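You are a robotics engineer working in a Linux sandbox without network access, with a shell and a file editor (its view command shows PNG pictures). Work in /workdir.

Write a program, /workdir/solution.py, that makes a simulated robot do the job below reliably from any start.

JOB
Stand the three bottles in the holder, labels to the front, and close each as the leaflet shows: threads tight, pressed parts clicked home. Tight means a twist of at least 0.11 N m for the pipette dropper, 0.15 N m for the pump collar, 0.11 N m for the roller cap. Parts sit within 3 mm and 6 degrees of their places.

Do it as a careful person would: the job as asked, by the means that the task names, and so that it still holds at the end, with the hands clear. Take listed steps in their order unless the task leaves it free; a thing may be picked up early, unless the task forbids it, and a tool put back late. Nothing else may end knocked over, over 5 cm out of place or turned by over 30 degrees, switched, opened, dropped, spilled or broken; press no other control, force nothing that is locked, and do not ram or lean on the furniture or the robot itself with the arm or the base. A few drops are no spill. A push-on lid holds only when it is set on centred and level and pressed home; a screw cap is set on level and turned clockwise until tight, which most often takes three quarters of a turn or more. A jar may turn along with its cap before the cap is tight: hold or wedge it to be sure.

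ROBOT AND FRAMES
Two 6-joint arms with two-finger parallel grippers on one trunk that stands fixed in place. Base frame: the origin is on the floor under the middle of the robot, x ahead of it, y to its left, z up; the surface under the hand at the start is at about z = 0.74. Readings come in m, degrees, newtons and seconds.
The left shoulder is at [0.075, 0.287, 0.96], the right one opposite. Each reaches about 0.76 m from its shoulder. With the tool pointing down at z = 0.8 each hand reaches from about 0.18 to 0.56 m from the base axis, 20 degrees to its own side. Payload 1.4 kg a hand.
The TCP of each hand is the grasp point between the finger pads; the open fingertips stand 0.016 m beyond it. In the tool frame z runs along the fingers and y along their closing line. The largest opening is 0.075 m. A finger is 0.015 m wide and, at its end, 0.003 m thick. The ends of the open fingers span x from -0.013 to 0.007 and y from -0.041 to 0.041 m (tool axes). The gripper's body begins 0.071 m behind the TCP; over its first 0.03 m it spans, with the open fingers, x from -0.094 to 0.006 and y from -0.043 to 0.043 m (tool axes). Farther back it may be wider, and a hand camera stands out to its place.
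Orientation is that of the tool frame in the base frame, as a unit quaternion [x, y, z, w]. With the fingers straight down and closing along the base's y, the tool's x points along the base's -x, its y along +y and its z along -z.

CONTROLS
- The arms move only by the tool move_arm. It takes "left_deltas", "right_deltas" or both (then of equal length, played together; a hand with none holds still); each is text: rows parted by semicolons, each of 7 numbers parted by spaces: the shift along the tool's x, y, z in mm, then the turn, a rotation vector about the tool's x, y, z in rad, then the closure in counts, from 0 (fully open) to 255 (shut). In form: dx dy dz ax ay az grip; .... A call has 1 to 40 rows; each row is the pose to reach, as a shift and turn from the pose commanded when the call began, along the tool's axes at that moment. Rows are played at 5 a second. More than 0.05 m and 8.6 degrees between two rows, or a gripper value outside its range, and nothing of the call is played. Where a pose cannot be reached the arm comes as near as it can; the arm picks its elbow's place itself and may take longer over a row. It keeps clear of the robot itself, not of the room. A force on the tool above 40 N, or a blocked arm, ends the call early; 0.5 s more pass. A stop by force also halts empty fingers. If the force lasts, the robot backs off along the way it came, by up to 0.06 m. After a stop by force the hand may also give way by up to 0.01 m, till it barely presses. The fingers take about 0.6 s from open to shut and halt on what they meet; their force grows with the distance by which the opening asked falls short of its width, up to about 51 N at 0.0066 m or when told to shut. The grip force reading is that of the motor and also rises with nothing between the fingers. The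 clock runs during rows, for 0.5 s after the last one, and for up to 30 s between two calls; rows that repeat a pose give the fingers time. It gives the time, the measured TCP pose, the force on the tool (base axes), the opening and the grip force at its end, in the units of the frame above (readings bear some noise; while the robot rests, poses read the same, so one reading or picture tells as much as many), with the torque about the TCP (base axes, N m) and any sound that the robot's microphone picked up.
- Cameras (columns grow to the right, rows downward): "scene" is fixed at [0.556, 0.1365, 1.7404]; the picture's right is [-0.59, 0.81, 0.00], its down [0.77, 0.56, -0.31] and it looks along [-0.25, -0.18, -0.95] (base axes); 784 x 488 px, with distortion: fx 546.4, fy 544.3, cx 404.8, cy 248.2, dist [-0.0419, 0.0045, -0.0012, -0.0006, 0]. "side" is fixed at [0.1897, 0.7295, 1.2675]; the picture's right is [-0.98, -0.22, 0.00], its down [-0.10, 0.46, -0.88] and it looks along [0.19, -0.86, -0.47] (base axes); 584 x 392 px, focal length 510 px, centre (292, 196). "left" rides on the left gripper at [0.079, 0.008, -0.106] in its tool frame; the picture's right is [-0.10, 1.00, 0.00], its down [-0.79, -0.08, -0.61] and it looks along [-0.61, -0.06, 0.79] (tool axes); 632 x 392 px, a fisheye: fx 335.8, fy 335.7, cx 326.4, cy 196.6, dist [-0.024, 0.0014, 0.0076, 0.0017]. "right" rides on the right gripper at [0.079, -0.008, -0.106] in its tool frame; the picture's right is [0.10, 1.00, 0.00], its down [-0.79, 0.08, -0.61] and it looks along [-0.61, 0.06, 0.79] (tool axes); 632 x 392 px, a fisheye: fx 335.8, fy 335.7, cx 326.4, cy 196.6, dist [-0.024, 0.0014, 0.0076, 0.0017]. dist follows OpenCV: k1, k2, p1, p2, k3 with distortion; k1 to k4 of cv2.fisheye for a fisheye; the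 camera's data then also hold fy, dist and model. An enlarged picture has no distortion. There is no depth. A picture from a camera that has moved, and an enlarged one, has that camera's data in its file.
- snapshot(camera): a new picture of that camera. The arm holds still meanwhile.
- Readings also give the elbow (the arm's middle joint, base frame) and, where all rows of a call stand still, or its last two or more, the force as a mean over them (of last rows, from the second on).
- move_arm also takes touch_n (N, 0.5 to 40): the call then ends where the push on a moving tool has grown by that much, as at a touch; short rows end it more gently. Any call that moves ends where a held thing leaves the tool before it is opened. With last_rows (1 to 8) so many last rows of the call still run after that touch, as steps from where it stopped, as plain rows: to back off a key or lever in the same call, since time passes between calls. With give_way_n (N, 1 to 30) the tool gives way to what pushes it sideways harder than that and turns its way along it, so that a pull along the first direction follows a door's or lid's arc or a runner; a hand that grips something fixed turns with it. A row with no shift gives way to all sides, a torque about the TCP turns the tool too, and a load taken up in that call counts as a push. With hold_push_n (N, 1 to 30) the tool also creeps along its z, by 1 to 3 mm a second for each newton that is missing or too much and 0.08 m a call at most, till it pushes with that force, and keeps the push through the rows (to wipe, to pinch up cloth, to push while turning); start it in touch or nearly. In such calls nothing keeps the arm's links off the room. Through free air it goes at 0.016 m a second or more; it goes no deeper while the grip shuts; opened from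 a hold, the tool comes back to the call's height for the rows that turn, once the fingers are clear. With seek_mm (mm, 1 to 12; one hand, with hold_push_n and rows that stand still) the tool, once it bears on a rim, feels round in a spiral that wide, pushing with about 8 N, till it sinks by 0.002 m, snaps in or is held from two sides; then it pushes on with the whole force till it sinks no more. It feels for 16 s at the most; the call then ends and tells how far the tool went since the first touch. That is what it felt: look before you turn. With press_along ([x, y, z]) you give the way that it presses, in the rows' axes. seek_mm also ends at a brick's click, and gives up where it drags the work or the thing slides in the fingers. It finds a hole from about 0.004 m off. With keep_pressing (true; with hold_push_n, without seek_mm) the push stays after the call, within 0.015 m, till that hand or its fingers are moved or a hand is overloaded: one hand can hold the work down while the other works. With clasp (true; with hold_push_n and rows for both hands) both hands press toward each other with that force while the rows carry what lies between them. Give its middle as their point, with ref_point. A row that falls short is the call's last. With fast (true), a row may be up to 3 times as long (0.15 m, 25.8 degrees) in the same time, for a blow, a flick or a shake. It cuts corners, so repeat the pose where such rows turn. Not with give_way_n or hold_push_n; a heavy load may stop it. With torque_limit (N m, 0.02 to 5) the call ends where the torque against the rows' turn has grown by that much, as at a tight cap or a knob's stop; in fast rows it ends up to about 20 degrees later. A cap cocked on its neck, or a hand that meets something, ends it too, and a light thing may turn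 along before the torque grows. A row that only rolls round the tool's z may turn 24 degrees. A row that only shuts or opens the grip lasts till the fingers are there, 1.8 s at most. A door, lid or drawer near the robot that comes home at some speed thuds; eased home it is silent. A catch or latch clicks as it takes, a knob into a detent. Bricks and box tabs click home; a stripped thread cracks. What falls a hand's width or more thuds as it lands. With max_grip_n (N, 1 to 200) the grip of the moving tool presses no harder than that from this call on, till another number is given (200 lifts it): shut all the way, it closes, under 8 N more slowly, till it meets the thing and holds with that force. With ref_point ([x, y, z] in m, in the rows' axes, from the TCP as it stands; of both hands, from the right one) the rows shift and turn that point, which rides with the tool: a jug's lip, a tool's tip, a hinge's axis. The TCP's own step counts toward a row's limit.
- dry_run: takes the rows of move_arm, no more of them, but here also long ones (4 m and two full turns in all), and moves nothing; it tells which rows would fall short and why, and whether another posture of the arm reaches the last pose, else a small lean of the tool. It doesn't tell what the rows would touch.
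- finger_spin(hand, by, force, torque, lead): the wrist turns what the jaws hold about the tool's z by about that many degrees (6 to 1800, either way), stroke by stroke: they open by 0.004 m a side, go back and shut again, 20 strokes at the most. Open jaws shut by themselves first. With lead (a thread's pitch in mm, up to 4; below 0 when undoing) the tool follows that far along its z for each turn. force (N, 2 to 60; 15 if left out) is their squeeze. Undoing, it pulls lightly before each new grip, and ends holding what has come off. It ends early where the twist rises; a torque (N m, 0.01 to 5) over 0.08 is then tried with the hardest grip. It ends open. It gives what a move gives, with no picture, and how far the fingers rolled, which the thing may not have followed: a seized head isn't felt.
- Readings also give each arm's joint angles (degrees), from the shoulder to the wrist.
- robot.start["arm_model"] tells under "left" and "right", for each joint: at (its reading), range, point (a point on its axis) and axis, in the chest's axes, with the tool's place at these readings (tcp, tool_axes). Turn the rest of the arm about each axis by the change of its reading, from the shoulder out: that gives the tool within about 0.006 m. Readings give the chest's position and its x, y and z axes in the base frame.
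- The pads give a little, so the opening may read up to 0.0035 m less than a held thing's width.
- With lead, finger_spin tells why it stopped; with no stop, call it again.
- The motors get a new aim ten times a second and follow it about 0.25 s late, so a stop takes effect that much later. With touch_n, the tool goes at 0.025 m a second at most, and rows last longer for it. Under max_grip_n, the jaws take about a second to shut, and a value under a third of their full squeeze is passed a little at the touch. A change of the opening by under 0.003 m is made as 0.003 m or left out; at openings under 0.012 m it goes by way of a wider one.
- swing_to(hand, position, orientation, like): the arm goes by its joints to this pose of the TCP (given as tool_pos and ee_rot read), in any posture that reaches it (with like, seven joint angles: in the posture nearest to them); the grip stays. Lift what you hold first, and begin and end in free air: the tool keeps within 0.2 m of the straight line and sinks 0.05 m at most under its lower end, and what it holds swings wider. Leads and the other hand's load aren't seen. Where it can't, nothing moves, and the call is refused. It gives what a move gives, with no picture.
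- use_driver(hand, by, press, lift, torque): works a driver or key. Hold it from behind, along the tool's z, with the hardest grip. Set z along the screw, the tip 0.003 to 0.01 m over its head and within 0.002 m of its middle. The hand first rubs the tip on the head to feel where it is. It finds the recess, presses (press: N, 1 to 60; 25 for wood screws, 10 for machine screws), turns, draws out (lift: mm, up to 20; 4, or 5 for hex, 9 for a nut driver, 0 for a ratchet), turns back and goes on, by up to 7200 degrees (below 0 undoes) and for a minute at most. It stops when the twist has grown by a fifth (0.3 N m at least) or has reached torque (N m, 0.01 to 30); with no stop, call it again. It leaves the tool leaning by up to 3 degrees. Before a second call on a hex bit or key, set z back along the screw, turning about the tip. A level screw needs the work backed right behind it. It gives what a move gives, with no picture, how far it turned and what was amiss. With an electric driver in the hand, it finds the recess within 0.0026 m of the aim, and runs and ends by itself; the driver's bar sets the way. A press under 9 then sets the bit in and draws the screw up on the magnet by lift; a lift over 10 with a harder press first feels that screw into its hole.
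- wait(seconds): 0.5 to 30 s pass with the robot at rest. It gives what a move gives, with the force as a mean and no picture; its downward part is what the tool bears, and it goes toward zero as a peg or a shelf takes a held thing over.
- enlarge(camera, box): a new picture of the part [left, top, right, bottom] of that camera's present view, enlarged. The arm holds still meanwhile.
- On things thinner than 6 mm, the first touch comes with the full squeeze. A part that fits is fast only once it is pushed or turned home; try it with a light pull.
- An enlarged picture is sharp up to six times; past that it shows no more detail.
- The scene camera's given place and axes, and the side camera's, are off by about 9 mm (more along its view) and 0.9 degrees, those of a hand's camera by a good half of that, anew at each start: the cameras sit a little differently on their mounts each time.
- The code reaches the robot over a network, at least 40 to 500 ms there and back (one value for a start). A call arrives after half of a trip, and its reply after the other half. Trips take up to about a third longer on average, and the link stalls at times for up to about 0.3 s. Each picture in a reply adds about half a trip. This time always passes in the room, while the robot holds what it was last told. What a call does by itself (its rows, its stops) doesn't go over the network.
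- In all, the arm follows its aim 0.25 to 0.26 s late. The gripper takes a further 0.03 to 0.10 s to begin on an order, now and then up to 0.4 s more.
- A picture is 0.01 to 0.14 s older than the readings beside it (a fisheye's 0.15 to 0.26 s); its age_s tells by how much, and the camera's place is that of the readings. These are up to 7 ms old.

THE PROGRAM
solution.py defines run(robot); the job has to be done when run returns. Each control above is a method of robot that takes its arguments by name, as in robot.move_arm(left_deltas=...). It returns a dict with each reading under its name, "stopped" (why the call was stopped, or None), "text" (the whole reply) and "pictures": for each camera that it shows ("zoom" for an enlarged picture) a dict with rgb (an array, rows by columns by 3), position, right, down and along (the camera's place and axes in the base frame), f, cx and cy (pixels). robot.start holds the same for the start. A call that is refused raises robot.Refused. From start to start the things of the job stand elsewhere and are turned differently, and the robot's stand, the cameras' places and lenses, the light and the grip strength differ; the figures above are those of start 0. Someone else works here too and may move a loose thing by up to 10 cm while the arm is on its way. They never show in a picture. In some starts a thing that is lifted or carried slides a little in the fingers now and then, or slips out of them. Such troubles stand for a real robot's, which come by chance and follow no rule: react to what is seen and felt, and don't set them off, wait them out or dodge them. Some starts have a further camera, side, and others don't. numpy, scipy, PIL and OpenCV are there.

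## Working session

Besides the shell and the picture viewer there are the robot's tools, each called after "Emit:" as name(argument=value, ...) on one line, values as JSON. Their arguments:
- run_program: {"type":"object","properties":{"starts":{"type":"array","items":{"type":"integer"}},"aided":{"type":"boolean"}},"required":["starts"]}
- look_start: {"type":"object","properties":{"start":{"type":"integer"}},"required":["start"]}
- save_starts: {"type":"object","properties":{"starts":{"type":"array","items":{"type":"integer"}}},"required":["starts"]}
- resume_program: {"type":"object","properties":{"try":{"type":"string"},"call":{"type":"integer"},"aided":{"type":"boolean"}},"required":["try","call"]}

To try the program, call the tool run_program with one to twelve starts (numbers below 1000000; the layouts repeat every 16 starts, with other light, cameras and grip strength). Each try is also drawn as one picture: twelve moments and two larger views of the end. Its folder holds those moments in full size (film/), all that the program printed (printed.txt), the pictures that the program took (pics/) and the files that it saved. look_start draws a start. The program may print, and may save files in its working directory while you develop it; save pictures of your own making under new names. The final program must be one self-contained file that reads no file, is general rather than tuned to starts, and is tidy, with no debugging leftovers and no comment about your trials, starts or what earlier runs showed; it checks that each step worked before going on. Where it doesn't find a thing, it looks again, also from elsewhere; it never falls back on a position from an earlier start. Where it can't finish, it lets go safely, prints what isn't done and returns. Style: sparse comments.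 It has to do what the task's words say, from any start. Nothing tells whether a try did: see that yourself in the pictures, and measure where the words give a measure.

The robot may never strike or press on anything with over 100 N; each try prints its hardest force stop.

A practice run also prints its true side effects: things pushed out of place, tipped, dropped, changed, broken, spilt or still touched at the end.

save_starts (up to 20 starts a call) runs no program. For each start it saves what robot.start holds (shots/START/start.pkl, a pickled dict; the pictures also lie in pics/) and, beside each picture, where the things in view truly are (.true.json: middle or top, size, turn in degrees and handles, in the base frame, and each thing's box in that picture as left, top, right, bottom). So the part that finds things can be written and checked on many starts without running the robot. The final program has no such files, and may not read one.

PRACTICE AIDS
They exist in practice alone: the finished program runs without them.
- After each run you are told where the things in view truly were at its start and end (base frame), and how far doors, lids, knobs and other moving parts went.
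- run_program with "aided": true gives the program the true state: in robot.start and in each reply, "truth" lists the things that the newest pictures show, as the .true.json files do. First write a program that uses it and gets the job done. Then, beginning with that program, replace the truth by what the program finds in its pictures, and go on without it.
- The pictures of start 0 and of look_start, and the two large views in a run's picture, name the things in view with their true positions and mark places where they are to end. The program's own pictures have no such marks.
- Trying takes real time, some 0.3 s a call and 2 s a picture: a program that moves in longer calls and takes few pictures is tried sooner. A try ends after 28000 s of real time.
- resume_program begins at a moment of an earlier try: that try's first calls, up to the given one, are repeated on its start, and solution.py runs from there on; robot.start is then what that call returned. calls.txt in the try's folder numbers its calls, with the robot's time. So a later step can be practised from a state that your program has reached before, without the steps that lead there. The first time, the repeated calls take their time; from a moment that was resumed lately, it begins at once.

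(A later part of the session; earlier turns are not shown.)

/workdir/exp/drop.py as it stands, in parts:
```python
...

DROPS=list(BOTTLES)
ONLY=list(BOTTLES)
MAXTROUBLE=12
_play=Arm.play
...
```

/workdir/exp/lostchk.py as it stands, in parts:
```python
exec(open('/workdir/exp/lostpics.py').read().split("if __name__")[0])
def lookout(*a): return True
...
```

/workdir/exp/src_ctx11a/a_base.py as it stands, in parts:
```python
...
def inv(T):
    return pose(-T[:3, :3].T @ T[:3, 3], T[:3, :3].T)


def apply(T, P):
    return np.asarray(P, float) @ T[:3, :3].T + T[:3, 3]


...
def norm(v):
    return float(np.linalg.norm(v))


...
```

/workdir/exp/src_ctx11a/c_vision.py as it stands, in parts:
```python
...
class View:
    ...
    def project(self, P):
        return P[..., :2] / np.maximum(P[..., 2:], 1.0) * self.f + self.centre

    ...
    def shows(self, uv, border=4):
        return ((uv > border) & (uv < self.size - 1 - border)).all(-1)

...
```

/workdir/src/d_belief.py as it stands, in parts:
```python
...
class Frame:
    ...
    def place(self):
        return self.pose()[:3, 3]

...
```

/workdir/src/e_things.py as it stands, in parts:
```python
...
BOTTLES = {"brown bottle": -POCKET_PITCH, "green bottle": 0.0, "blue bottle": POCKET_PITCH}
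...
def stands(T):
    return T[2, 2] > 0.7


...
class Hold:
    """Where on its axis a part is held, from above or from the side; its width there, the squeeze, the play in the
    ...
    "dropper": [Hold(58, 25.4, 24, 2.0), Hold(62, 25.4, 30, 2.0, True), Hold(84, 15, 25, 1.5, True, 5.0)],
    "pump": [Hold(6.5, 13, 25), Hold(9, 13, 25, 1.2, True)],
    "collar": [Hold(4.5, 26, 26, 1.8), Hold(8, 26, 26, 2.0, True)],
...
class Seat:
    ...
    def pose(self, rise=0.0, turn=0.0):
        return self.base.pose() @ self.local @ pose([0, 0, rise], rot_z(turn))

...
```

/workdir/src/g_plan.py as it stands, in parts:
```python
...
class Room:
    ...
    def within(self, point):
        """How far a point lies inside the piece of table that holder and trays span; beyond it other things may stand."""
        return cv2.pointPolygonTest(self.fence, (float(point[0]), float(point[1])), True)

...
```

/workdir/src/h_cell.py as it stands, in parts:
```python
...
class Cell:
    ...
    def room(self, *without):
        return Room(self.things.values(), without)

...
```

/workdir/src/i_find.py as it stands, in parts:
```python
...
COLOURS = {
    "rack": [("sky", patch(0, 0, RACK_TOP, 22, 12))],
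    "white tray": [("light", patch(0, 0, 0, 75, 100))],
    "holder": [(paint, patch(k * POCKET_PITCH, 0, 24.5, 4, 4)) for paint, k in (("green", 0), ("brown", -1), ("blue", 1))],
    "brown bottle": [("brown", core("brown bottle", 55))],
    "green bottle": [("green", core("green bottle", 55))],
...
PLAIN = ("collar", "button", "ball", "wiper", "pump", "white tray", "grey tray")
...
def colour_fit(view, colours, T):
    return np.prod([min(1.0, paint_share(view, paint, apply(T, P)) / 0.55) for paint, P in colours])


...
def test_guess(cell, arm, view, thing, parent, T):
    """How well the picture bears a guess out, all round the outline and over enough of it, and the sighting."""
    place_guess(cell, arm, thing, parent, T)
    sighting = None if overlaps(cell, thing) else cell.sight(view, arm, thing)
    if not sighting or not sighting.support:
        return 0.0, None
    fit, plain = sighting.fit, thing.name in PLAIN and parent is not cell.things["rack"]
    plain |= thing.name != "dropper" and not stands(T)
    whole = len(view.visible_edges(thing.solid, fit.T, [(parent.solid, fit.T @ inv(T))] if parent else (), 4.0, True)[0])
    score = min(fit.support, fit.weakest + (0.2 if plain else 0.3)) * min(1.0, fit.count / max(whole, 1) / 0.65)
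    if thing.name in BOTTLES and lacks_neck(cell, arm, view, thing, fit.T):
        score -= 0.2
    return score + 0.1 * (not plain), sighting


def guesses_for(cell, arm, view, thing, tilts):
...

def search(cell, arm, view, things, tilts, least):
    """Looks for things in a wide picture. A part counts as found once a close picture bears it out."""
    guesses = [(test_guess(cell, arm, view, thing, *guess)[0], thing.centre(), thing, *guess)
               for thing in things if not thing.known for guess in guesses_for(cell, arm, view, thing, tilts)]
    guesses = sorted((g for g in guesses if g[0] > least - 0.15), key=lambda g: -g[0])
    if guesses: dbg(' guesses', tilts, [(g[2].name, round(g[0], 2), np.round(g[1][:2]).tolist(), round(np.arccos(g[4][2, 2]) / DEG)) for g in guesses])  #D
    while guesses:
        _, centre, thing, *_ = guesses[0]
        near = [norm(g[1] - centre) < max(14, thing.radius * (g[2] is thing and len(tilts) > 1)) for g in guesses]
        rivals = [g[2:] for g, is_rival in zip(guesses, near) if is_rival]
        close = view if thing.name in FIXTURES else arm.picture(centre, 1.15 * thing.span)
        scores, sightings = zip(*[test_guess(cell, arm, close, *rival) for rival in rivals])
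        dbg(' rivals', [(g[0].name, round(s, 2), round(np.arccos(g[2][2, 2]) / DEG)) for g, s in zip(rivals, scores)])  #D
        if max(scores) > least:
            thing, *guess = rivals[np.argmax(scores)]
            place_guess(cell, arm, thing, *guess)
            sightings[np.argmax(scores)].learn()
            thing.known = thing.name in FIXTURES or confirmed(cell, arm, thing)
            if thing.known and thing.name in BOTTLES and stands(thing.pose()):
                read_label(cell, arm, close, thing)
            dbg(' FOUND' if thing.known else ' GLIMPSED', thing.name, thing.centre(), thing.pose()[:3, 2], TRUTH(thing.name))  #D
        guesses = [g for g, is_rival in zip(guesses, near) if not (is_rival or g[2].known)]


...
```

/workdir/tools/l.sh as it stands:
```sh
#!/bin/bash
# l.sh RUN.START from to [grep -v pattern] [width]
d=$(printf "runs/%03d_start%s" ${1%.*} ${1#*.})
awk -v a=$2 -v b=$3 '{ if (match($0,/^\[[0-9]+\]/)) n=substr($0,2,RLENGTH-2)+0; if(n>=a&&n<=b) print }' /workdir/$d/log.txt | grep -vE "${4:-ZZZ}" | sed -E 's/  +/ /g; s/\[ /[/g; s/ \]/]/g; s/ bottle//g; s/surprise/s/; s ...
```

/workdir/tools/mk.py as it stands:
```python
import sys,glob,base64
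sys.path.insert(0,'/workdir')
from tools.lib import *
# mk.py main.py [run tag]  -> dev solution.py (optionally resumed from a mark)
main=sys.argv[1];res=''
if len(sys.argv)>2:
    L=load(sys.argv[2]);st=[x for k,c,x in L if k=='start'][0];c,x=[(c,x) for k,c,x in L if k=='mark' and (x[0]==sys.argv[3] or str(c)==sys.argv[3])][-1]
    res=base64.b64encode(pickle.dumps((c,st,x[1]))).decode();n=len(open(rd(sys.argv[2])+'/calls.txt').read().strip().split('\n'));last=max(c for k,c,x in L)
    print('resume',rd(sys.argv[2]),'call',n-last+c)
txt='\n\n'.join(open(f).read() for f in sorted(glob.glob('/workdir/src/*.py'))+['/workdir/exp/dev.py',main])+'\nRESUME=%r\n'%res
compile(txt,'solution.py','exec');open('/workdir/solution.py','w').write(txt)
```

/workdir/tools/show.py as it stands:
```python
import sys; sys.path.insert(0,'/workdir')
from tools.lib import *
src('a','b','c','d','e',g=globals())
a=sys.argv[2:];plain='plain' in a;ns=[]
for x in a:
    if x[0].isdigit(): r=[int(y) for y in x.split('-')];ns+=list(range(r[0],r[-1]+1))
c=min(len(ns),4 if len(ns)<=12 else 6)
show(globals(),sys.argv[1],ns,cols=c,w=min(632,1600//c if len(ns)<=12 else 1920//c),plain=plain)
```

```bash
cd /workdir; cp -r src exp/src_ctx12a; python3 - <<'E'
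import sys; sys.path.insert(0,'/workdir')
from tools.ed import *
sub('src/e_things.py','Hold(9, 13, 25, 1.2, True)]','Hold(2.5, 20, 25, 1.5, True)]')
sub('src/i_find.py','''    fit, plain = sighting.fit, thing.name in PLAIN and parent is not cell.things["rack"]
    plain |= thing.name != "dropper" and not stands(T)
''','''    fit, plain = sighting.fit, thing.name in PLAIN and parent is not cell.things["rack"]
    if not stands(T):
        plain = thing.name not in ("dropper", "pump")
''')
sub('src/i_find.py','''        _, centre, thing, *_ = guesses[0]
''','''        promise, centre, thing, *_ = guesses[0]
''')
sub('src/i_find.py','''        guesses = [g for g, is_rival in zip(guesses, near) if not''','''        elif promise > least - 0.1 and thing.last_seen is not None and cut_off(arm, close, centre, thing.radius):
            if cell.room().within(centre) > -10 and all(norm(centre - c) > 30 for c, *_ in thing.glimpses):
                thing.glimpses.append((centre, np.zeros(3), arm.camera.place()))
        guesses = [g for g, is_rival in zip(guesses, near) if not''')
sub('src/i_find.py','''def search(cell, arm, view, things''','''def cut_off(arm, view, centre, radius):
    P = apply(inv(arm.camera.pose()), centre)
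    return not view.shows(view.project(P), 0.7 * radius * view.f / P[2])


def search(cell, arm, view, things''')
E
sed -i 's/^DROPS=list(BOTTLES)/DROPS=list(BOTTLES)+["pump"]/; s/^ONLY=list(BOTTLES)/ONLY=list(BOTTLES)+["pump"]/; s/^MAXTROUBLE=12/MAXTROUBLE=16/' exp/drop.py; python3 exp/lostchk.py 37.70:112,114,116,123,125,132 v; python3 tools/mk.py exp/drop.py
```

```text
37.70 112 ['pump'] 13s nozoom [' GLIMPSED pump [ 356.17 -387.61  752.31] [ 0.99 -0.03  0.11] <pump [ 352 -387  736  767] y4 t82>', ' GLIMPSED pump [ 810.27 -351.66  740.84] [0.08 0.98 0.18] <pump [ 352 -387  736  767] y4 t82>']
      guesses (0, 90, 108, 72, 126, 54, 28) [('pump', 0.66, [357.0, -388.0], 82), ('pump', 0.6, [798.0, -343.0], 82), ('pump', 0.46, [480.0, -309.0], 82), ('pump', 0.42, [700.0, -237.0], 82)]
      rivals [('pump', 0.66, 82)]
      rivals [('pump', 0.6, 82)]
      rivals [('pump', 0.42, 82)]
      rivals [('pump', 0.46, 82)]
37.70 114 ['pump'] 12s nozoom [' GLIMPSED pump [ 358.9  -384.59  752.09] [ 0.98 -0.04  0.18] <pump [ 352 -387  736  767] y4 t82>']
      guesses (0, 90, 108, 72, 126, 54, 28) [('pump', 0.63, [359.0, -384.0], 82), ('pump', 0.44, [477.0, -217.0], 82)]
      rivals [('pump', 0.63, 82)]
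      rivals [('pump', 0.48, 82)]
37.70 116 ['pump'] 12s nozoom [' GLIMPSED pump [ 356.52 -381.4   751.87] [ 0.97 -0.2  -0.12] <pump [ 352 -387  736  767] y4 t82>']
      guesses (0, 90, 108, 72, 126, 54, 28) [('pump', 0.64, [356.0, -384.0], 82), ('pump', 0.43, [812.0, -306.0], 82), ('pump', 0.42, [655.0, -273.0], 82)]
      rivals [('pump', 0.64, 82)]
      rivals [('pump', 0.43, 82)]
      rivals [('pump', 0.42, 82)]
37.70 123 ['pump'] 12s nozoom [' GLIMPSED pump [ 358.43 -379.7   755.55] [ 0.97 -0.2  -0.14] <pump [ 352 -387  736  767] y4 t82>']
      guesses (0, 90, 108, 72, 126, 54, 28) [('pump', 0.7, [357.0, -383.0], 82), ('pump', 0.45, [809.0, -312.0], 82), ('pump', 0.45, [798.0, -308.0], 82)]
      rivals [('pump', 0.7, 82)]
      rivals [('pump', 0.41, 82), ('pump', 0.45, 82)]
37.70 125 ['pump'] 12s nozoom [' GLIMPSED pump [ 358.73 -386.41  751.21] [ 0.99 -0.02  0.11] <pump [ 352 -387  736  767] y4 t82>']
      guesses (0, 90, 108, 72, 126, 54, 28) [('pump', 0.72, [359.0, -387.0], 82), ('pump', 0.53, [710.0, -334.0], 82)]
      rivals [('pump', 0.72, 82)]
      rivals [('pump', 0.53, 82)]
37.70 132 ['pump'] 15s  <pump [ 352 -387  736  767] y4 t82>
      guesses (0, 90, 108, 72, 126, 54, 28) [('pump', 0.76, [368.0, -382.0], 82)]
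      rivals [('pump', 0.55, 82)]
```

```bash
cd /workdir; python3 - <<'E'
import glob,re,collections,numpy as np
S=collections.defaultdict(list);N=collections.Counter()
for f in sorted(glob.glob('runs/03[1-7]_*/log.txt')):
    for l in open(f):
        m=re.search(r'\]\s+fit (.+?) (SLIP)? ?sup ([\d.]+)',l)
        if m: S[m[1].strip()].append(float(m[3]))
        m=re.search(r'NOT SEEN (\w+( bottle| tray)?)',l)
        if m: N[m[1]]+=1
for k,v in S.items(): print('%-14s n %5d  p1 %.2f p5 %.2f p50 %.2f  notseen %d'%(k,len(v),*np.percentile(v,[1,5,50]),N[k]))
E
grep -h "TROUBLE" runs/03[1-7]_*/log.txt | sed -E 's/^\[[0-9]+\] //; s/[0-9.]+//g' | cut -c1-90 | sort | uniq -c | sort -rn | head -40
```

```text
fingers        n    84  p1 0.79 p5 0.81 p50 0.87  notseen 0
holder         n  1411  p1 0.59 p5 0.66 p50 0.81  notseen 165
rack           n   312  p1 0.71 p5 0.80 p50 0.90  notseen 245
dropper        n   671  p1 0.55 p5 0.59 p50 0.73  notseen 3
collar         n  1080  p1 0.51 p5 0.66 p50 0.79  notseen 40
pump           n   733  p1 0.46 p5 0.52 p50 0.68  notseen 179
ball           n   517  p1 0.52 p5 0.58 p50 0.73  notseen 31
wiper          n   814  p1 0.48 p5 0.53 p50 0.67  notseen 13
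grey tray      n   295  p1 0.76 p5 0.83 p50 0.95  notseen 241
button         n   554  p1 0.51 p5 0.58 p50 0.72  notseen 182
white tray     n   262  p1 0.66 p5 0.73 p50 0.89  notseen 180
green bottle   n  1675  p1 0.53 p5 0.62 p50 0.76  notseen 14
blue bottle    n  1344  p1 0.57 p5 0.61 p50 0.73  notseen 9
cap            n   638  p1 0.55 p5 0.61 p50 0.72  notseen 0
brown bottle   n  1429  p1 0.49 p5 0.62 p50 0.73  notseen 13
cover          n   662  p1 0.47 p5 0.55 p50 0.75  notseen 9
     15 TROUBLE no arm can take the brown bottle to its place
     12 TROUBLE dropped green bottle in row 
     12 TROUBLE dropped brown bottle in row 
     12 TROUBLE dropped blue bottle in row 
      8 TROUBLE the wiper isn't where it should be
      8 TROUBLE the fingers missed the blue bottle
      8 TROUBLE no arm can take the green bottle to its place
      7 TROUBLE the wiper doesn't go in
      7 TROUBLE the label of the brown bottle can't be made out
      7 TROUBLE the brown bottle isn't where it was
      6 TROUBLE the right arm was stopped: stopped in row  (right hand): the held thing left the t
      6 TROUBLE no arm can take the collar to its place
      6     if DBG['troubles']>=MAXTROUBLE: raise Enough()
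      5 TROUBLE the fingers come down on something beside the blue bottle
      5 TROUBLE the cover doesn't go in
      5 TROUBLE the ball isn't where it should be
      4 TROUBLE the fingers missed the dropper
      3 TROUBLE the pump isn't where it should be
      3 TROUBLE the fingers missed the pump
      3 TROUBLE the cover isn't where it should be
      3 TROUBLE the collar isn't where it should be
      3 TROUBLE the blue bottle isn't where it should be
      2 TROUBLE the fingers don't get round the dropper
      2 TROUBLE the fingers don't get round the ball
      2 TROUBLE the brown bottle isn't where it should be
      2 TROUBLE no arm can take the wiper to its place
      2 TROUBLE no arm can take the blue bottle to its place
      2 TROUBLE dropped wiper in row 
      1 TROUBLE the right arm was stopped: out of reach
      1 TROUBLE the left arm was stopped: stopped in row  (left hand): the held thing left the too
      1 TROUBLE the left arm can't reach
      1 TROUBLE the green bottle isn't where it was
      1 TROUBLE the green bottle isn't where it should be
      1 TROUBLE the green bottle is nowhere to be seen
      1 TROUBLE the green bottle doesn't go in
      1 TROUBLE the fingers missed the wiper
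      1 TROUBLE the dropper sticks on its way in
      1 TROUBLE the dropper is nowhere to be seen
      1 TROUBLE the cover sticks on its way in
      1 TROUBLE the cover can't be lined up over its seat
```

```bash
cd /workdir; for f in runs/03[5-7]_*/log.txt; do grep -B3 "TROUBLE the \(ball\|wiper\|cover\|collar\|button\|cap\|dropper\) isn't" $f | grep -v "^--" | sed -E "s/  +/ /g; s/\[ /[/g; s/ size.*//" | cut -c1-120 | awk -v f=$f 'NR==1{print f} {print}' | grep -v "fit \(rack\|holder\|grey\)"; done | head -120
```

```text
runs/035_start20/log.txt
[319] PLAN collar 1.329 right h 4.500 lean 22 spin 10 bank 0 via None
[321] pic 119 f 1055
[321] NOT SEEN collar SLIP sup 0.14 weak 0.02 n 346 surprise 3.9 [24.21 -10.97 12.65 -1.6 -3.71 -0.07]
[321] TROUBLE the collar isn't where it should be
runs/035_start23/log.txt
[915] pic 346 f 1171
[915] NOT SEEN green bottle sup 0.24 weak 0.09 n 44 surprise 6.3 [18.96 -5.12 11.77 -1.06 -4.2 -0.35]
[915] NOT SEEN cover SLIP sup 0.29 weak 0.07 n 178 surprise 4.5 [-16.77 -10.18 -7.71 -0.51 -0.42 1.43]
[915] TROUBLE the cover isn't where it should be
[960] pic 360 f 873
[960] fit green bottle SLIP sup 0.66 weak 0.49 n 164 surprise 1.6 [0.46 -0.07 3.14 -0.43 -0.38 0.19]
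[960] NOT SEEN cover sup 0.33 weak 0.08 n 225 surprise 1.6 [0.13 3.99 0.49 1.02 0.76 -0.02]
[960] TROUBLE the cover isn't where it should be
runs/035_start31/log.txt
[223] put down -0.165 [-0.9 -0.4 3.3] <wiper [407 -266 740 765] y-132 t91>
[226] pic 88 f 1361
[226] NOT SEEN wiper sup 0.34 weak 0.18 n 463 surprise 2.2 [-0.63 -0.36 -3.5 -0.5 -3.37 -0.21]
[226] TROUBLE the wiper isn't where it should be
[330] STROKES wiper 41.272 left [15. 10. 0.]
[332] pic 117 f 1188
[332] NOT SEEN wiper sup 0.39 weak 0.29 n 250 surprise 1.7 [-2.76 -0.71 -1.61 -0.19 0.77 -0.07]
[332] TROUBLE the wiper isn't where it should be
runs/036_start47/log.txt
[201] put down -0.353 [1. -0.7 0.8] <wiper [388 -260 740 765] y-131 t92>
[204] pic 79 f 1508
[204] NOT SEEN wiper sup 0.34 weak 0.24 n 479 surprise 1.5 [0.83 0.56 -2.87 -0.55 -1.17 -0.12]
[204] TROUBLE the wiper isn't where it should be
runs/036_start66/log.txt
[125] PLAN wiper 1.181 right h 9.400 lean 22 spin 350 bank 0 via None
[128] pic 54 f 1276
[128] NOT SEEN wiper sup 0.09 weak 0.04 n 356 surprise 2.5 [6.76 3.19 1.32 0.63 -1.39 0.22]
[128] TROUBLE the wiper isn't where it should be
runs/036_start79/log.txt
[213] put down 0.066 [-1.7 0.5 4.3] <wiper [394 -171 740 765] y9 t92>
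[216] pic 81 f 1485
[216] NOT SEEN wiper SLIP sup 0.30 weak 0.18 n 482 surprise 1.9 [-1.1 -3.74 -4.7 13.61 -2.5 -0.81]
[216] TROUBLE the wiper isn't where it should be
runs/037_start64/log.txt
[393] pic 160 f 1161
[393] fit green bottle sup 0.61 weak 0.39 n 182 surprise 3.4 [-0.39 -0.91 -2.39 -0.96 0.41 0.53]
[393] NOT SEEN collar sup 0.34 weak 0.14 n 362 surprise 1.4 [-0.31 0.52 2.56 -0.51 -0.44 0.01]
[393] TROUBLE the collar isn't where it should be
[517] PLAN ball 1.191 right h 10 lean 22 spin 0 bank 0 via None
[520] pic 201 f 1296
[520] NOT SEEN ball sup 0.10 weak 0.03 n 357 surprise 3.2 [1.3 7.32 0.36 1.49 -0.26 0.58]
[520] TROUBLE the ball isn't where it should be
runs/037_start74/log.txt
[579] pic 221 f 1202
[579] fit blue bottle sup 0.90 weak 0.51 n 316 surprise 2.7 [-1.88 -0.73 -1.07 -0.45 0.57 0.66]
[579] NOT SEEN ball sup 0.43 weak 0.23 n 322 surprise 6.0 [0.66 -3.91 0.65 -0.31 -0.47 -0. ]
[579] TROUBLE the ball isn't where it should be
[636] pic 258 f 1186
[636] fit blue bottle sup 0.86 weak 0.54 n 359 surprise 1.7 [1.19 -1.97 -0.25 -0.39 -0.13 0.53]
[636] NOT SEEN ball SLIP sup 0.41 weak 0.34 n 284 surprise 2.9 [2.51 2.46 -8.25 1.57 1.67 -0.64]
[636] TROUBLE the ball isn't where it should be
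[692] pic 292 f 1158
[692] fit blue bottle sup 0.85 weak 0.37 n 353 surprise 1.3 [1.39 -0.04 -0.05 -0.09 -0.2 0.36]
[692] NOT SEEN ball SLIP sup 0.43 weak 0.29 n 289 surprise 3.8 [1.32 0.33 -8.14 -1.11 4.28 -0.79]
[692] TROUBLE the ball isn't where it should be
runs/037_start82/log.txt
[134] PLAN wiper 1.206 right h 9.400 lean 22 spin 350 bank 0 via None
[137] pic 59 f 1337
[137] NOT SEEN wiper sup 0.08 weak 0.02 n 365 surprise 2.2 [3.9 4.26 0.99 0.86 -0.55 0.32]
[137] TROUBLE the wiper isn't where it should be
runs/037_start95/log.txt
[154] gripped 16.600 from 41.600 rows 6 force 27.800
[156] pic 67 f 1854
[156] NOT SEEN wiper sup 0.14 weak 0.01 n 624 surprise 5.6 [-5.28 1.18 0.63 3.28 0.07 0.04]
[156] TROUBLE the wiper isn't where it should be
[201] put down 0.755 [-1. -1.6 2.9] <wiper [394 -177 740 765] y11 t92>
[204] pic 86 f 1536
[204] NOT SEEN wiper SLIP sup 0.34 weak 0.13 n 475 surprise 1.4 [0.39 2.22 -3.02 -8.19 -4.16 0.48]
[204] TROUBLE the wiper isn't where it should be
[518] PLAN ball 1.761 right h 10 lean 28 spin 10 bank 0 via None
[521] pic 185 f 1287
[521] NOT SEEN ball sup 0.08 weak 0.04 n 348 surprise 2.6 [7.38 1.14 3.05 -0.05 -1.62 0.06]
[521] TROUBLE the ball isn't where it should be
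```

```bash
cd /workdir; bash tools/l.sh 37.74 560 760 "settle|pic |fit |hover|close in|LOOK|NOT SEEN (rack|white|grey|holder)" 170 | head -70; python3 tools/show.py 37.74 219-221 257-258 291-292 294
```

```text
[561] guesses (0, 90, 108, 72, 126, 54, 28) [('ball', 0.47, [512.0, -176.0], 14)]
[562] rivals [('ball', 0.24, 14)]
[564] guesses (0, 90, 108, 72, 126, 54, 28) [('ball', 0.45, [864.0, -78.0], 90), ('ball', 0.43, [873.0, 46.0], 0)]
[565] rivals [('ball', 0.31, 90)]
[566] rivals [('ball', 0.31, 0)]
[569] guesses (0, 90, 108, 72, 126, 54, 28) [('ball', 0.52, [808.0, -269.0], 90), ('ball', 0.48, [806.0, -268.0], 90), ('ball', 0.37, [784.0, -271.0], 0)]
[570] rivals [('ball', 0.49, 90), ('ball', 0.54, 90)]
[570] GLIMPSED ball [810.38 -269.52 744.56] [-0.92 0.09 0.38] <ball [481 -315 741 762] y-114 t90>
[571] rivals [('ball', 0.31, 0)]
[573] guesses (0, 90, 108, 72, 126, 54, 28) [('ball', 0.59, [809.0, -289.0], 90), ('ball', 0.52, [512.0, -175.0], 14), ('ball', 0.52, [512.0, -171.0], 14), ('ball', 0.47,
[574] STILL MOVING [1.18 2.03 -0.28]
[576] rivals [('ball', 0.45, 90), ('ball', 0.51, 90)]
[576] GLIMPSED ball [810.27 -292.83 744.07] [-0.96 0.15 0.24] <ball [481 -315 741 762] y-114 t90>
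[577] rivals [('ball', 0.53, 14), ('ball', 0.47, 14), ('ball', 0.35, 14), ('ball', 0.31, 14), ('ball', 0.38, 14), ('ball', 0.41, 14)]
[577] FOUND ball [506.41 -174.37 837.77] [-0.25 -0.11 0.96] <ball [481 -315 741 762] y-114 t90>
[577] PLAN direct ball 1.350 here 0.016 there 1.334
[577] PLAN ball 1.350 right h 10 lean 15 spin 80 bank 0 via None
[579] NOT SEEN ball sup 0.43 weak 0.23 n 322 s 6.0 [0.66 -3.91 0.65 -0.31 -0.47 -0.]
[579] TROUBLE the ball isn't where it should be
[583] ===== ball t=1213 real 1557
[585] guesses (0, 90, 108, 72, 126, 54, 28) [('ball', 0.53, [812.0, -287.0], 90), ('ball', 0.46, [516.0, -174.0], 0), ('ball', 0.45, [809.0, -286.0], 90), ('ball', 0.44, 
[586] rivals [('ball', 0.38, 90), ('ball', 0.44, 90)]
[587] rivals [('ball', 0.43, 0), ('ball', 0.39, 14), ('ball', 0.45, 14), ('ball', 0.48, 14)]
[589] guesses (0, 90, 108, 72, 126, 54, 28) [('ball', 0.64, [488.0, -316.0], 90), ('ball', 0.49, [843.0, -5.0], 0)]
[590] rivals [('ball', 0.0, 90)]
[591] rivals [('ball', 0.31, 0)]
[593] guesses (0, 90, 108, 72, 126, 54, 28) [('ball', 0.66, [807.0, -308.0], 90), ('ball', 0.49, [804.0, -308.0], 90), ('ball', 0.42, [512.0, -176.0], 14)]
[594] rivals [('ball', 0.48, 90), ('ball', 0.46, 90)]
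[595] rivals [('ball', 0.44, 14)]
[597] guesses (0, 90, 108, 72, 126, 54, 28) [('ball', 0.55, [806.0, -287.0], 90), ('ball', 0.48, [808.0, -288.0], 90), ('ball', 0.47, [512.0, -176.0], 14), ('ball', 0.45,
[598] rivals [('ball', 0.55, 90), ('ball', 0.46, 90)]
[599] rivals [('ball', 0.45, 14), ('ball', 0.42, 14), ('ball', 0.39, 14)]
[601] guesses (0, 90, 108, 72, 126, 54, 28) [('ball', 0.65, [488.0, -316.0], 90), ('ball', 0.46, [825.0, -4.0], 90), ('ball', 0.43, [843.0, -4.0], 0)]
[602] rivals [('ball', 0.0, 90)]
[603] rivals [('ball', 0.25, 90)]
[604] rivals [('ball', 0.34, 0)]
[606] guesses (0, 90, 108, 72, 126, 54, 28) [('ball', 0.67, [808.0, -307.0], 90), ('ball', 0.59, [805.0, -308.0], 90), ('ball', 0.51, [797.0, -302.0], 90), ('ball', 0.43,
[607] rivals [('ball', 0.48, 90), ('ball', 0.45, 90), ('ball', 0.37, 90)]
[608] rivals [('ball', 0.29, 0)]
[609] rivals [('ball', 0.5, 14), ('ball', 0.45, 14)]
[613] guesses (0, 90, 108, 72, 126, 54, 28) [('ball', 0.62, [911.0, -250.0], 90), ('ball', 0.41, [901.0, -324.0], 0)]
[614] rivals [('ball', 0.39, 90)]
[615] rivals [('ball', 0.26, 0)]
[620] guesses (0, 90, 108, 72, 126, 54, 28) [('ball', 0.43, [875.0, 46.0], 0), ('ball', 0.42, [863.0, -81.0], 90)]
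[621] rivals [('ball', 0.32, 0)]
[622] rivals [('ball', 0.29, 90)]
[627] guesses (0, 90, 108, 72, 126, 54, 28) [('ball', 0.48, [839.0, -184.0], 90), ('ball', 0.39, [549.0, -63.0], 90)]
[628] rivals [('ball', 0.3, 90)]
[629] rivals [('ball', 0.16, 90)]
[631] guesses (0, 90, 108, 72, 126, 54, 28) [('ball', 0.61, [813.0, -299.0], 90), ('ball', 0.56, [807.0, -262.0], 90), ('ball', 0.56, [810.0, -298.0], 90), ('ball', 0.5, 
[632] rivals [('ball', 0.44, 90), ('ball', 0.53, 90)]
[632] GLIMPSED ball [812. -297.09 745.52] [-0.84 0.44 0.3] <ball [481 -315 741 762] y-114 t90>
[633] rivals [('ball', 0.36, 90)]
[634] rivals [('ball', 0.42, 0), ('ball', 0.49, 14), ('ball', 0.45, 14), ('ball', 0.35, 14), ('ball', 0.32, 14)]
[634] FOUND ball [506.57 -171.6 835.37] [-0.24 0.12 0.96] <ball [481 -315 741 762] y-114 t90>
[634] PLAN direct ball 1.029 here 0.177 there 0.788
[634] PLAN ball 1.029 right h 10 lean 22 spin 70 bank 0 via None
[636] NOT SEEN ball SLIP sup 0.41 weak 0.34 n 284 s 2.9 [2.51 2.46 -8.25 1.57 1.67 -0.64]
[636] TROUBLE the ball isn't where it should be
[640] ===== ball t=1317 real 1682
[642] guesses (0, 90, 108, 72, 126, 54, 28) [('ball', 0.49, [804.0, -288.0], 90), ('ball', 0.49, [808.0, -288.0], 90), ('ball', 0.46, [513.0, -171.0], 14), ('ball', 0.46,
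[643] STILL MOVING [-0.94 -0.33 3.54]
[645] rivals [('ball', 0.38, 90), ('ball', 0.49, 90)]
[646] rivals [('ball', 0.48, 14), ('ball', 0.42, 0), ('ball', 0.5, 14)]
[648] guesses (0, 90, 108, 72, 126, 54, 28) [('ball', 0.66, [487.0, -317.0], 90)]
[649] rivals [('ball', 0.0, 90)]
[651] guesses (0, 90, 108, 72, 126, 54, 28) [('ball', 0.68, [804.0, -308.0], 90), ('ball', 0.54, [806.0, -308.0], 90)]
[652] rivals [('ball', 0.51, 90), ('ball', 0.53, 90)]
[654] guesses (0, 90, 108, 72, 126, 54, 28) [('ball', 0.5, [517.0, -174.0], 0), ('ball', 0.5, [809.0, -287.0], 90), ('ball', 0.48, [798.0, -287.0], 90), ('ball', 0.43, [5
[655] rivals [('ball', 0.43, 0), ('ball', 0.49, 14), ('ball', 0.47, 14)]
```

View /workdir/v/a.jpg

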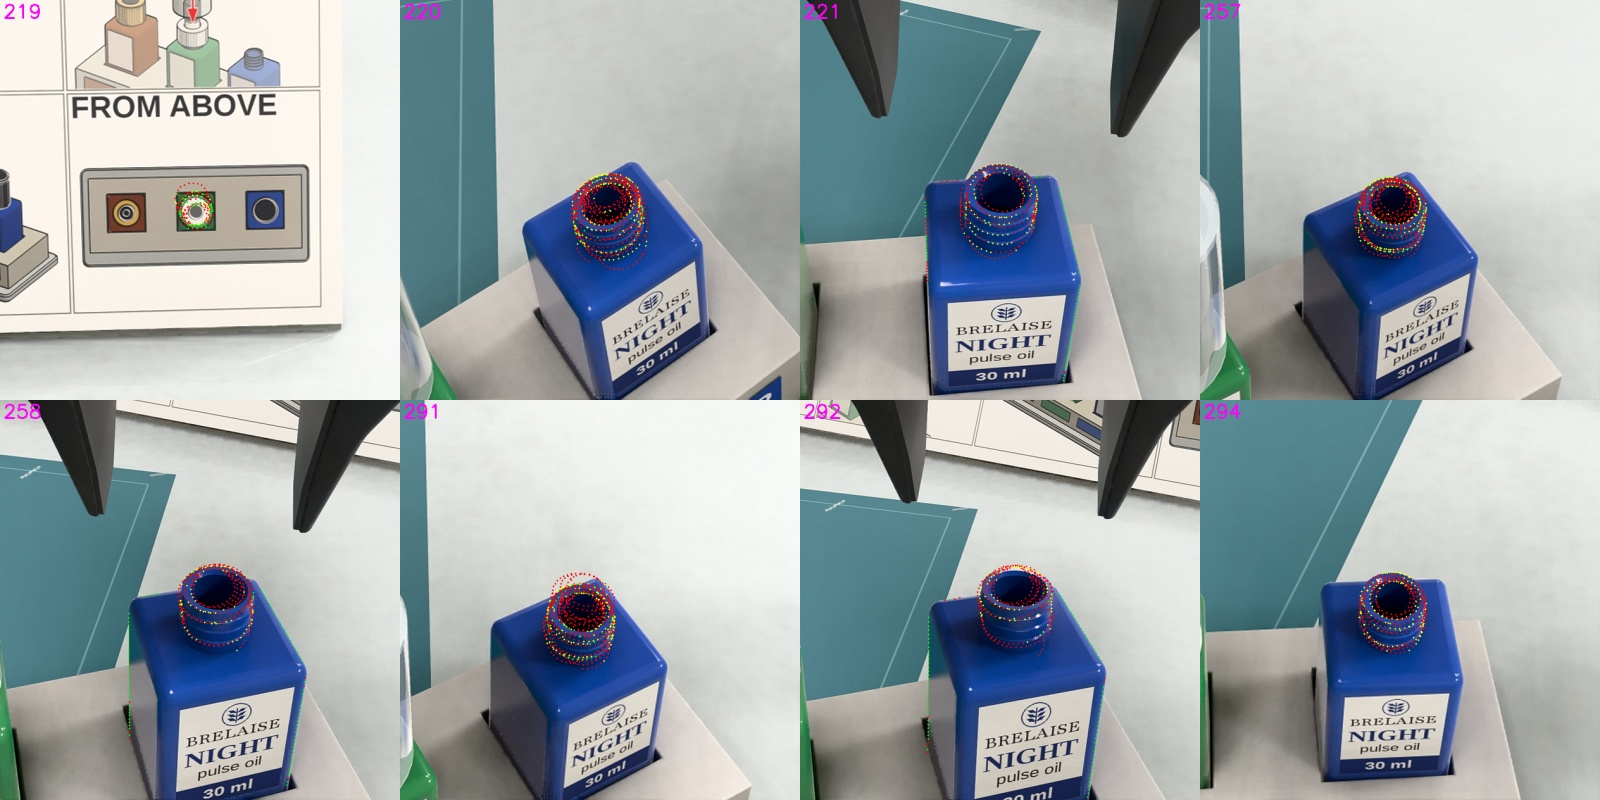

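```bash
cd /workdir; python3 - <<'E'
import sys; sys.path.insert(0,'/workdir')
from tools.ed import *
sub('src/i_find.py','''        score -= 0.2
    return score''','''        score -= 0.2
    if parent and parent.name in BOTTLES and colour_fit(view, COLOURS[thing.name], fit.T) < 0.4:
        score -= 0.2
    return score''')
E
bash tools/l.sh 37.64 378 405 "settle|hover|close in|LOOK|NOT SEEN (rack|white|grey|holder)" 190 | tail -42;  python3 tools/show.py 37.64 158-161
```

```text
[382] fit pump SLIP sup 0.62 weak 0.35 n 170 s 2.1 [0.87 -1.38 -1.54 1.08 0.92 0.88]
[382] fit collar sup 0.80 weak 0.71 n 457 s 0.6 [-0.01 -0.04 0.02 -0.02 -0.06 -0.]
[382] line up [-1.15 -4.16] aim [0. 0.] gap 22.676 tilt [5.78 2.27 -1.18] <collar [396 -98 850 868] y-97 t6> <green [393 -102 754 828] y-134 t0>
[385] pic 157 f 1309
[385] fit green sup 0.92 weak 0.67 n 104 s 1.9 [-0.29 -1.11 1.6 -0.14 -0.02 -0.11]
[385] fit pump sup 0.73 weak 0.46 n 186 s 3.2 [0.82 -1.06 -0.44 0.56 0.41 0.08]
[385] fit collar sup 0.80 weak 0.71 n 454 s 0.2 [-0. -0. 0. -0. -0.03 -0.]
[385] line up [0.7 -0.54] aim [0. 0.] gap 16.927 tilt [4.46 1.64 0.04] <collar [396 -98 846 863] y-97 t5> <green [393 -102 754 828] y-134 t0>
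[386] swung in [1.21 2.63 8.] entry 11 [-2.2 -3.3 4.] lag [0.11 1.73 -0.16 -0.09 0.57 -0.01]
[387] pic 158 f 1217
[387] fit green SLIP sup 0.71 weak 0.11 n 105 s 2.8 [2.18 0.02 7.25 0.21 -1.14 -0.67]
[387] fit pump SLIP sup 0.61 weak 0.50 n 262 s 2.1 [-1.48 0.09 -6.05 -1.24 -1. -0.9]
[387] fit collar sup 0.79 weak 0.61 n 420 s 0.5 [-0. -0.01 -0.01 0.01 -0.06 -0.]
[387] seen [0.19 1.59 6.85] <collar [393 -103 827 843] y-97 t1> <green [393 -102 754 828] y-134 t0>
[388] down [0.22 0.9 6.42] [-0.9 0.2 2.9] <collar [393 -103 827 843] y-97 t1> <green [393 -102 754 828] y-134 t0>
[391] pic 159 f 1772
[391] fit green SLIP sup 0.88 weak 0.64 n 169 s 2.3 [1.91 0.34 0.89 0.44 -2.07 1.82]
[391] fit collar SLIP sup 0.71 weak 0.55 n 350 s 2.9 [-2.3 0.67 0.91 1.02 -6.48 0.38]
[391] left collar [0.01 -0.1 71.32] [5.25 -4.58 81.51] <collar [392 -100 822 847] y-96 t20>
[391] ===== collar t=829 real 1032
[391] STROKES collar 2.832 right [15. 170. 180.]
[393] pic 160 f 1161
[393] fit green sup 0.61 weak 0.39 n 182 s 3.4 [-0.39 -0.91 -2.39 -0.96 0.41 0.53]
[393] NOT SEEN collar sup 0.34 weak 0.14 n 362 s 1.4 [-0.31 0.52 2.56 -0.51 -0.44 0.01]
[393] TROUBLE the collar isn't where it should be
[397] ===== collar t=841 real 1041
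[399] pic 161 f 555
[399] fit holder sup 0.77 weak 0.67 n 339 s 0.6 [-0.85 -0.74 0.42 -0.01 0.1 0.02]
[399] fit white tray sup 0.89 weak 0.72 n 45 s 0.9 [-0.11 0.1 -0.75 0.03 0.02 0.01]
[399] fit grey tray sup 0.95 weak 0.67 n 68 s 5.3 [1.33 -0.23 -2.93 0.21 -0.17 0.12]
[399] guesses (0, 90, 108, 72, 126, 54, 28) [('collar', 0.7, [400.0, -103.0], 14), ('collar', 0.7, [403.0, -102.0], 14), ('collar', 0.5, [399.0, -106.0], 14)]
[400] pic 162 f 1903
[400] rivals [('collar', 0.79, 14), ('collar', 0.65, 14), ('collar', 0.35, 14)]
[400] fit collar sup 0.79 weak 0.65 n 324 s 2.0 [0.59 0.72 -1.67 6.57 -6.47 -0.02]
[400] FOUND collar [400.43 -103.03 835.98] [-0.16 0.31 0.94] <collar [392 -100 822 847] y-96 t20>
[400] PLAN direct collar 5.023 here 0.046 there 4.294
[400] PLAN collar 5.023 right h 4.500 lean 8 spin 160 bank 0 via None
[402] pic 163 f 1184
[402] fit green sup 0.59 weak 0.54 n 340 s 1.7 [2.02 2.26 0.3 0.47 -0.18 0.46]
[402] fit collar SLIP sup 0.79 weak 0.58 n 347 s 0.9 [-1.83 0.34 0.44 -1.1 -0.38 -0.1]
[405] pic 164 f 1609
[405] fit collar sup 0.79 weak 0.68 n 528 s 0.9 [-1.35 0.9 0.55 0.14 0.3 -0.11]
```

View /workdir/v/a.jpg

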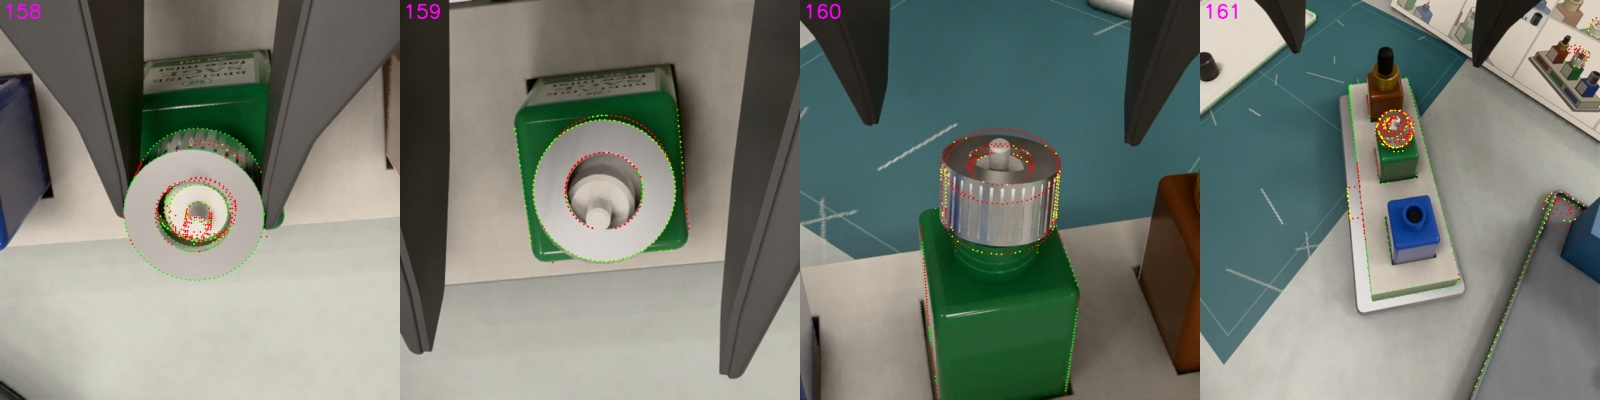

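```bash
cd /workdir; python3 tools/mk.py exp/drop.py
```

```text
(no output)
```

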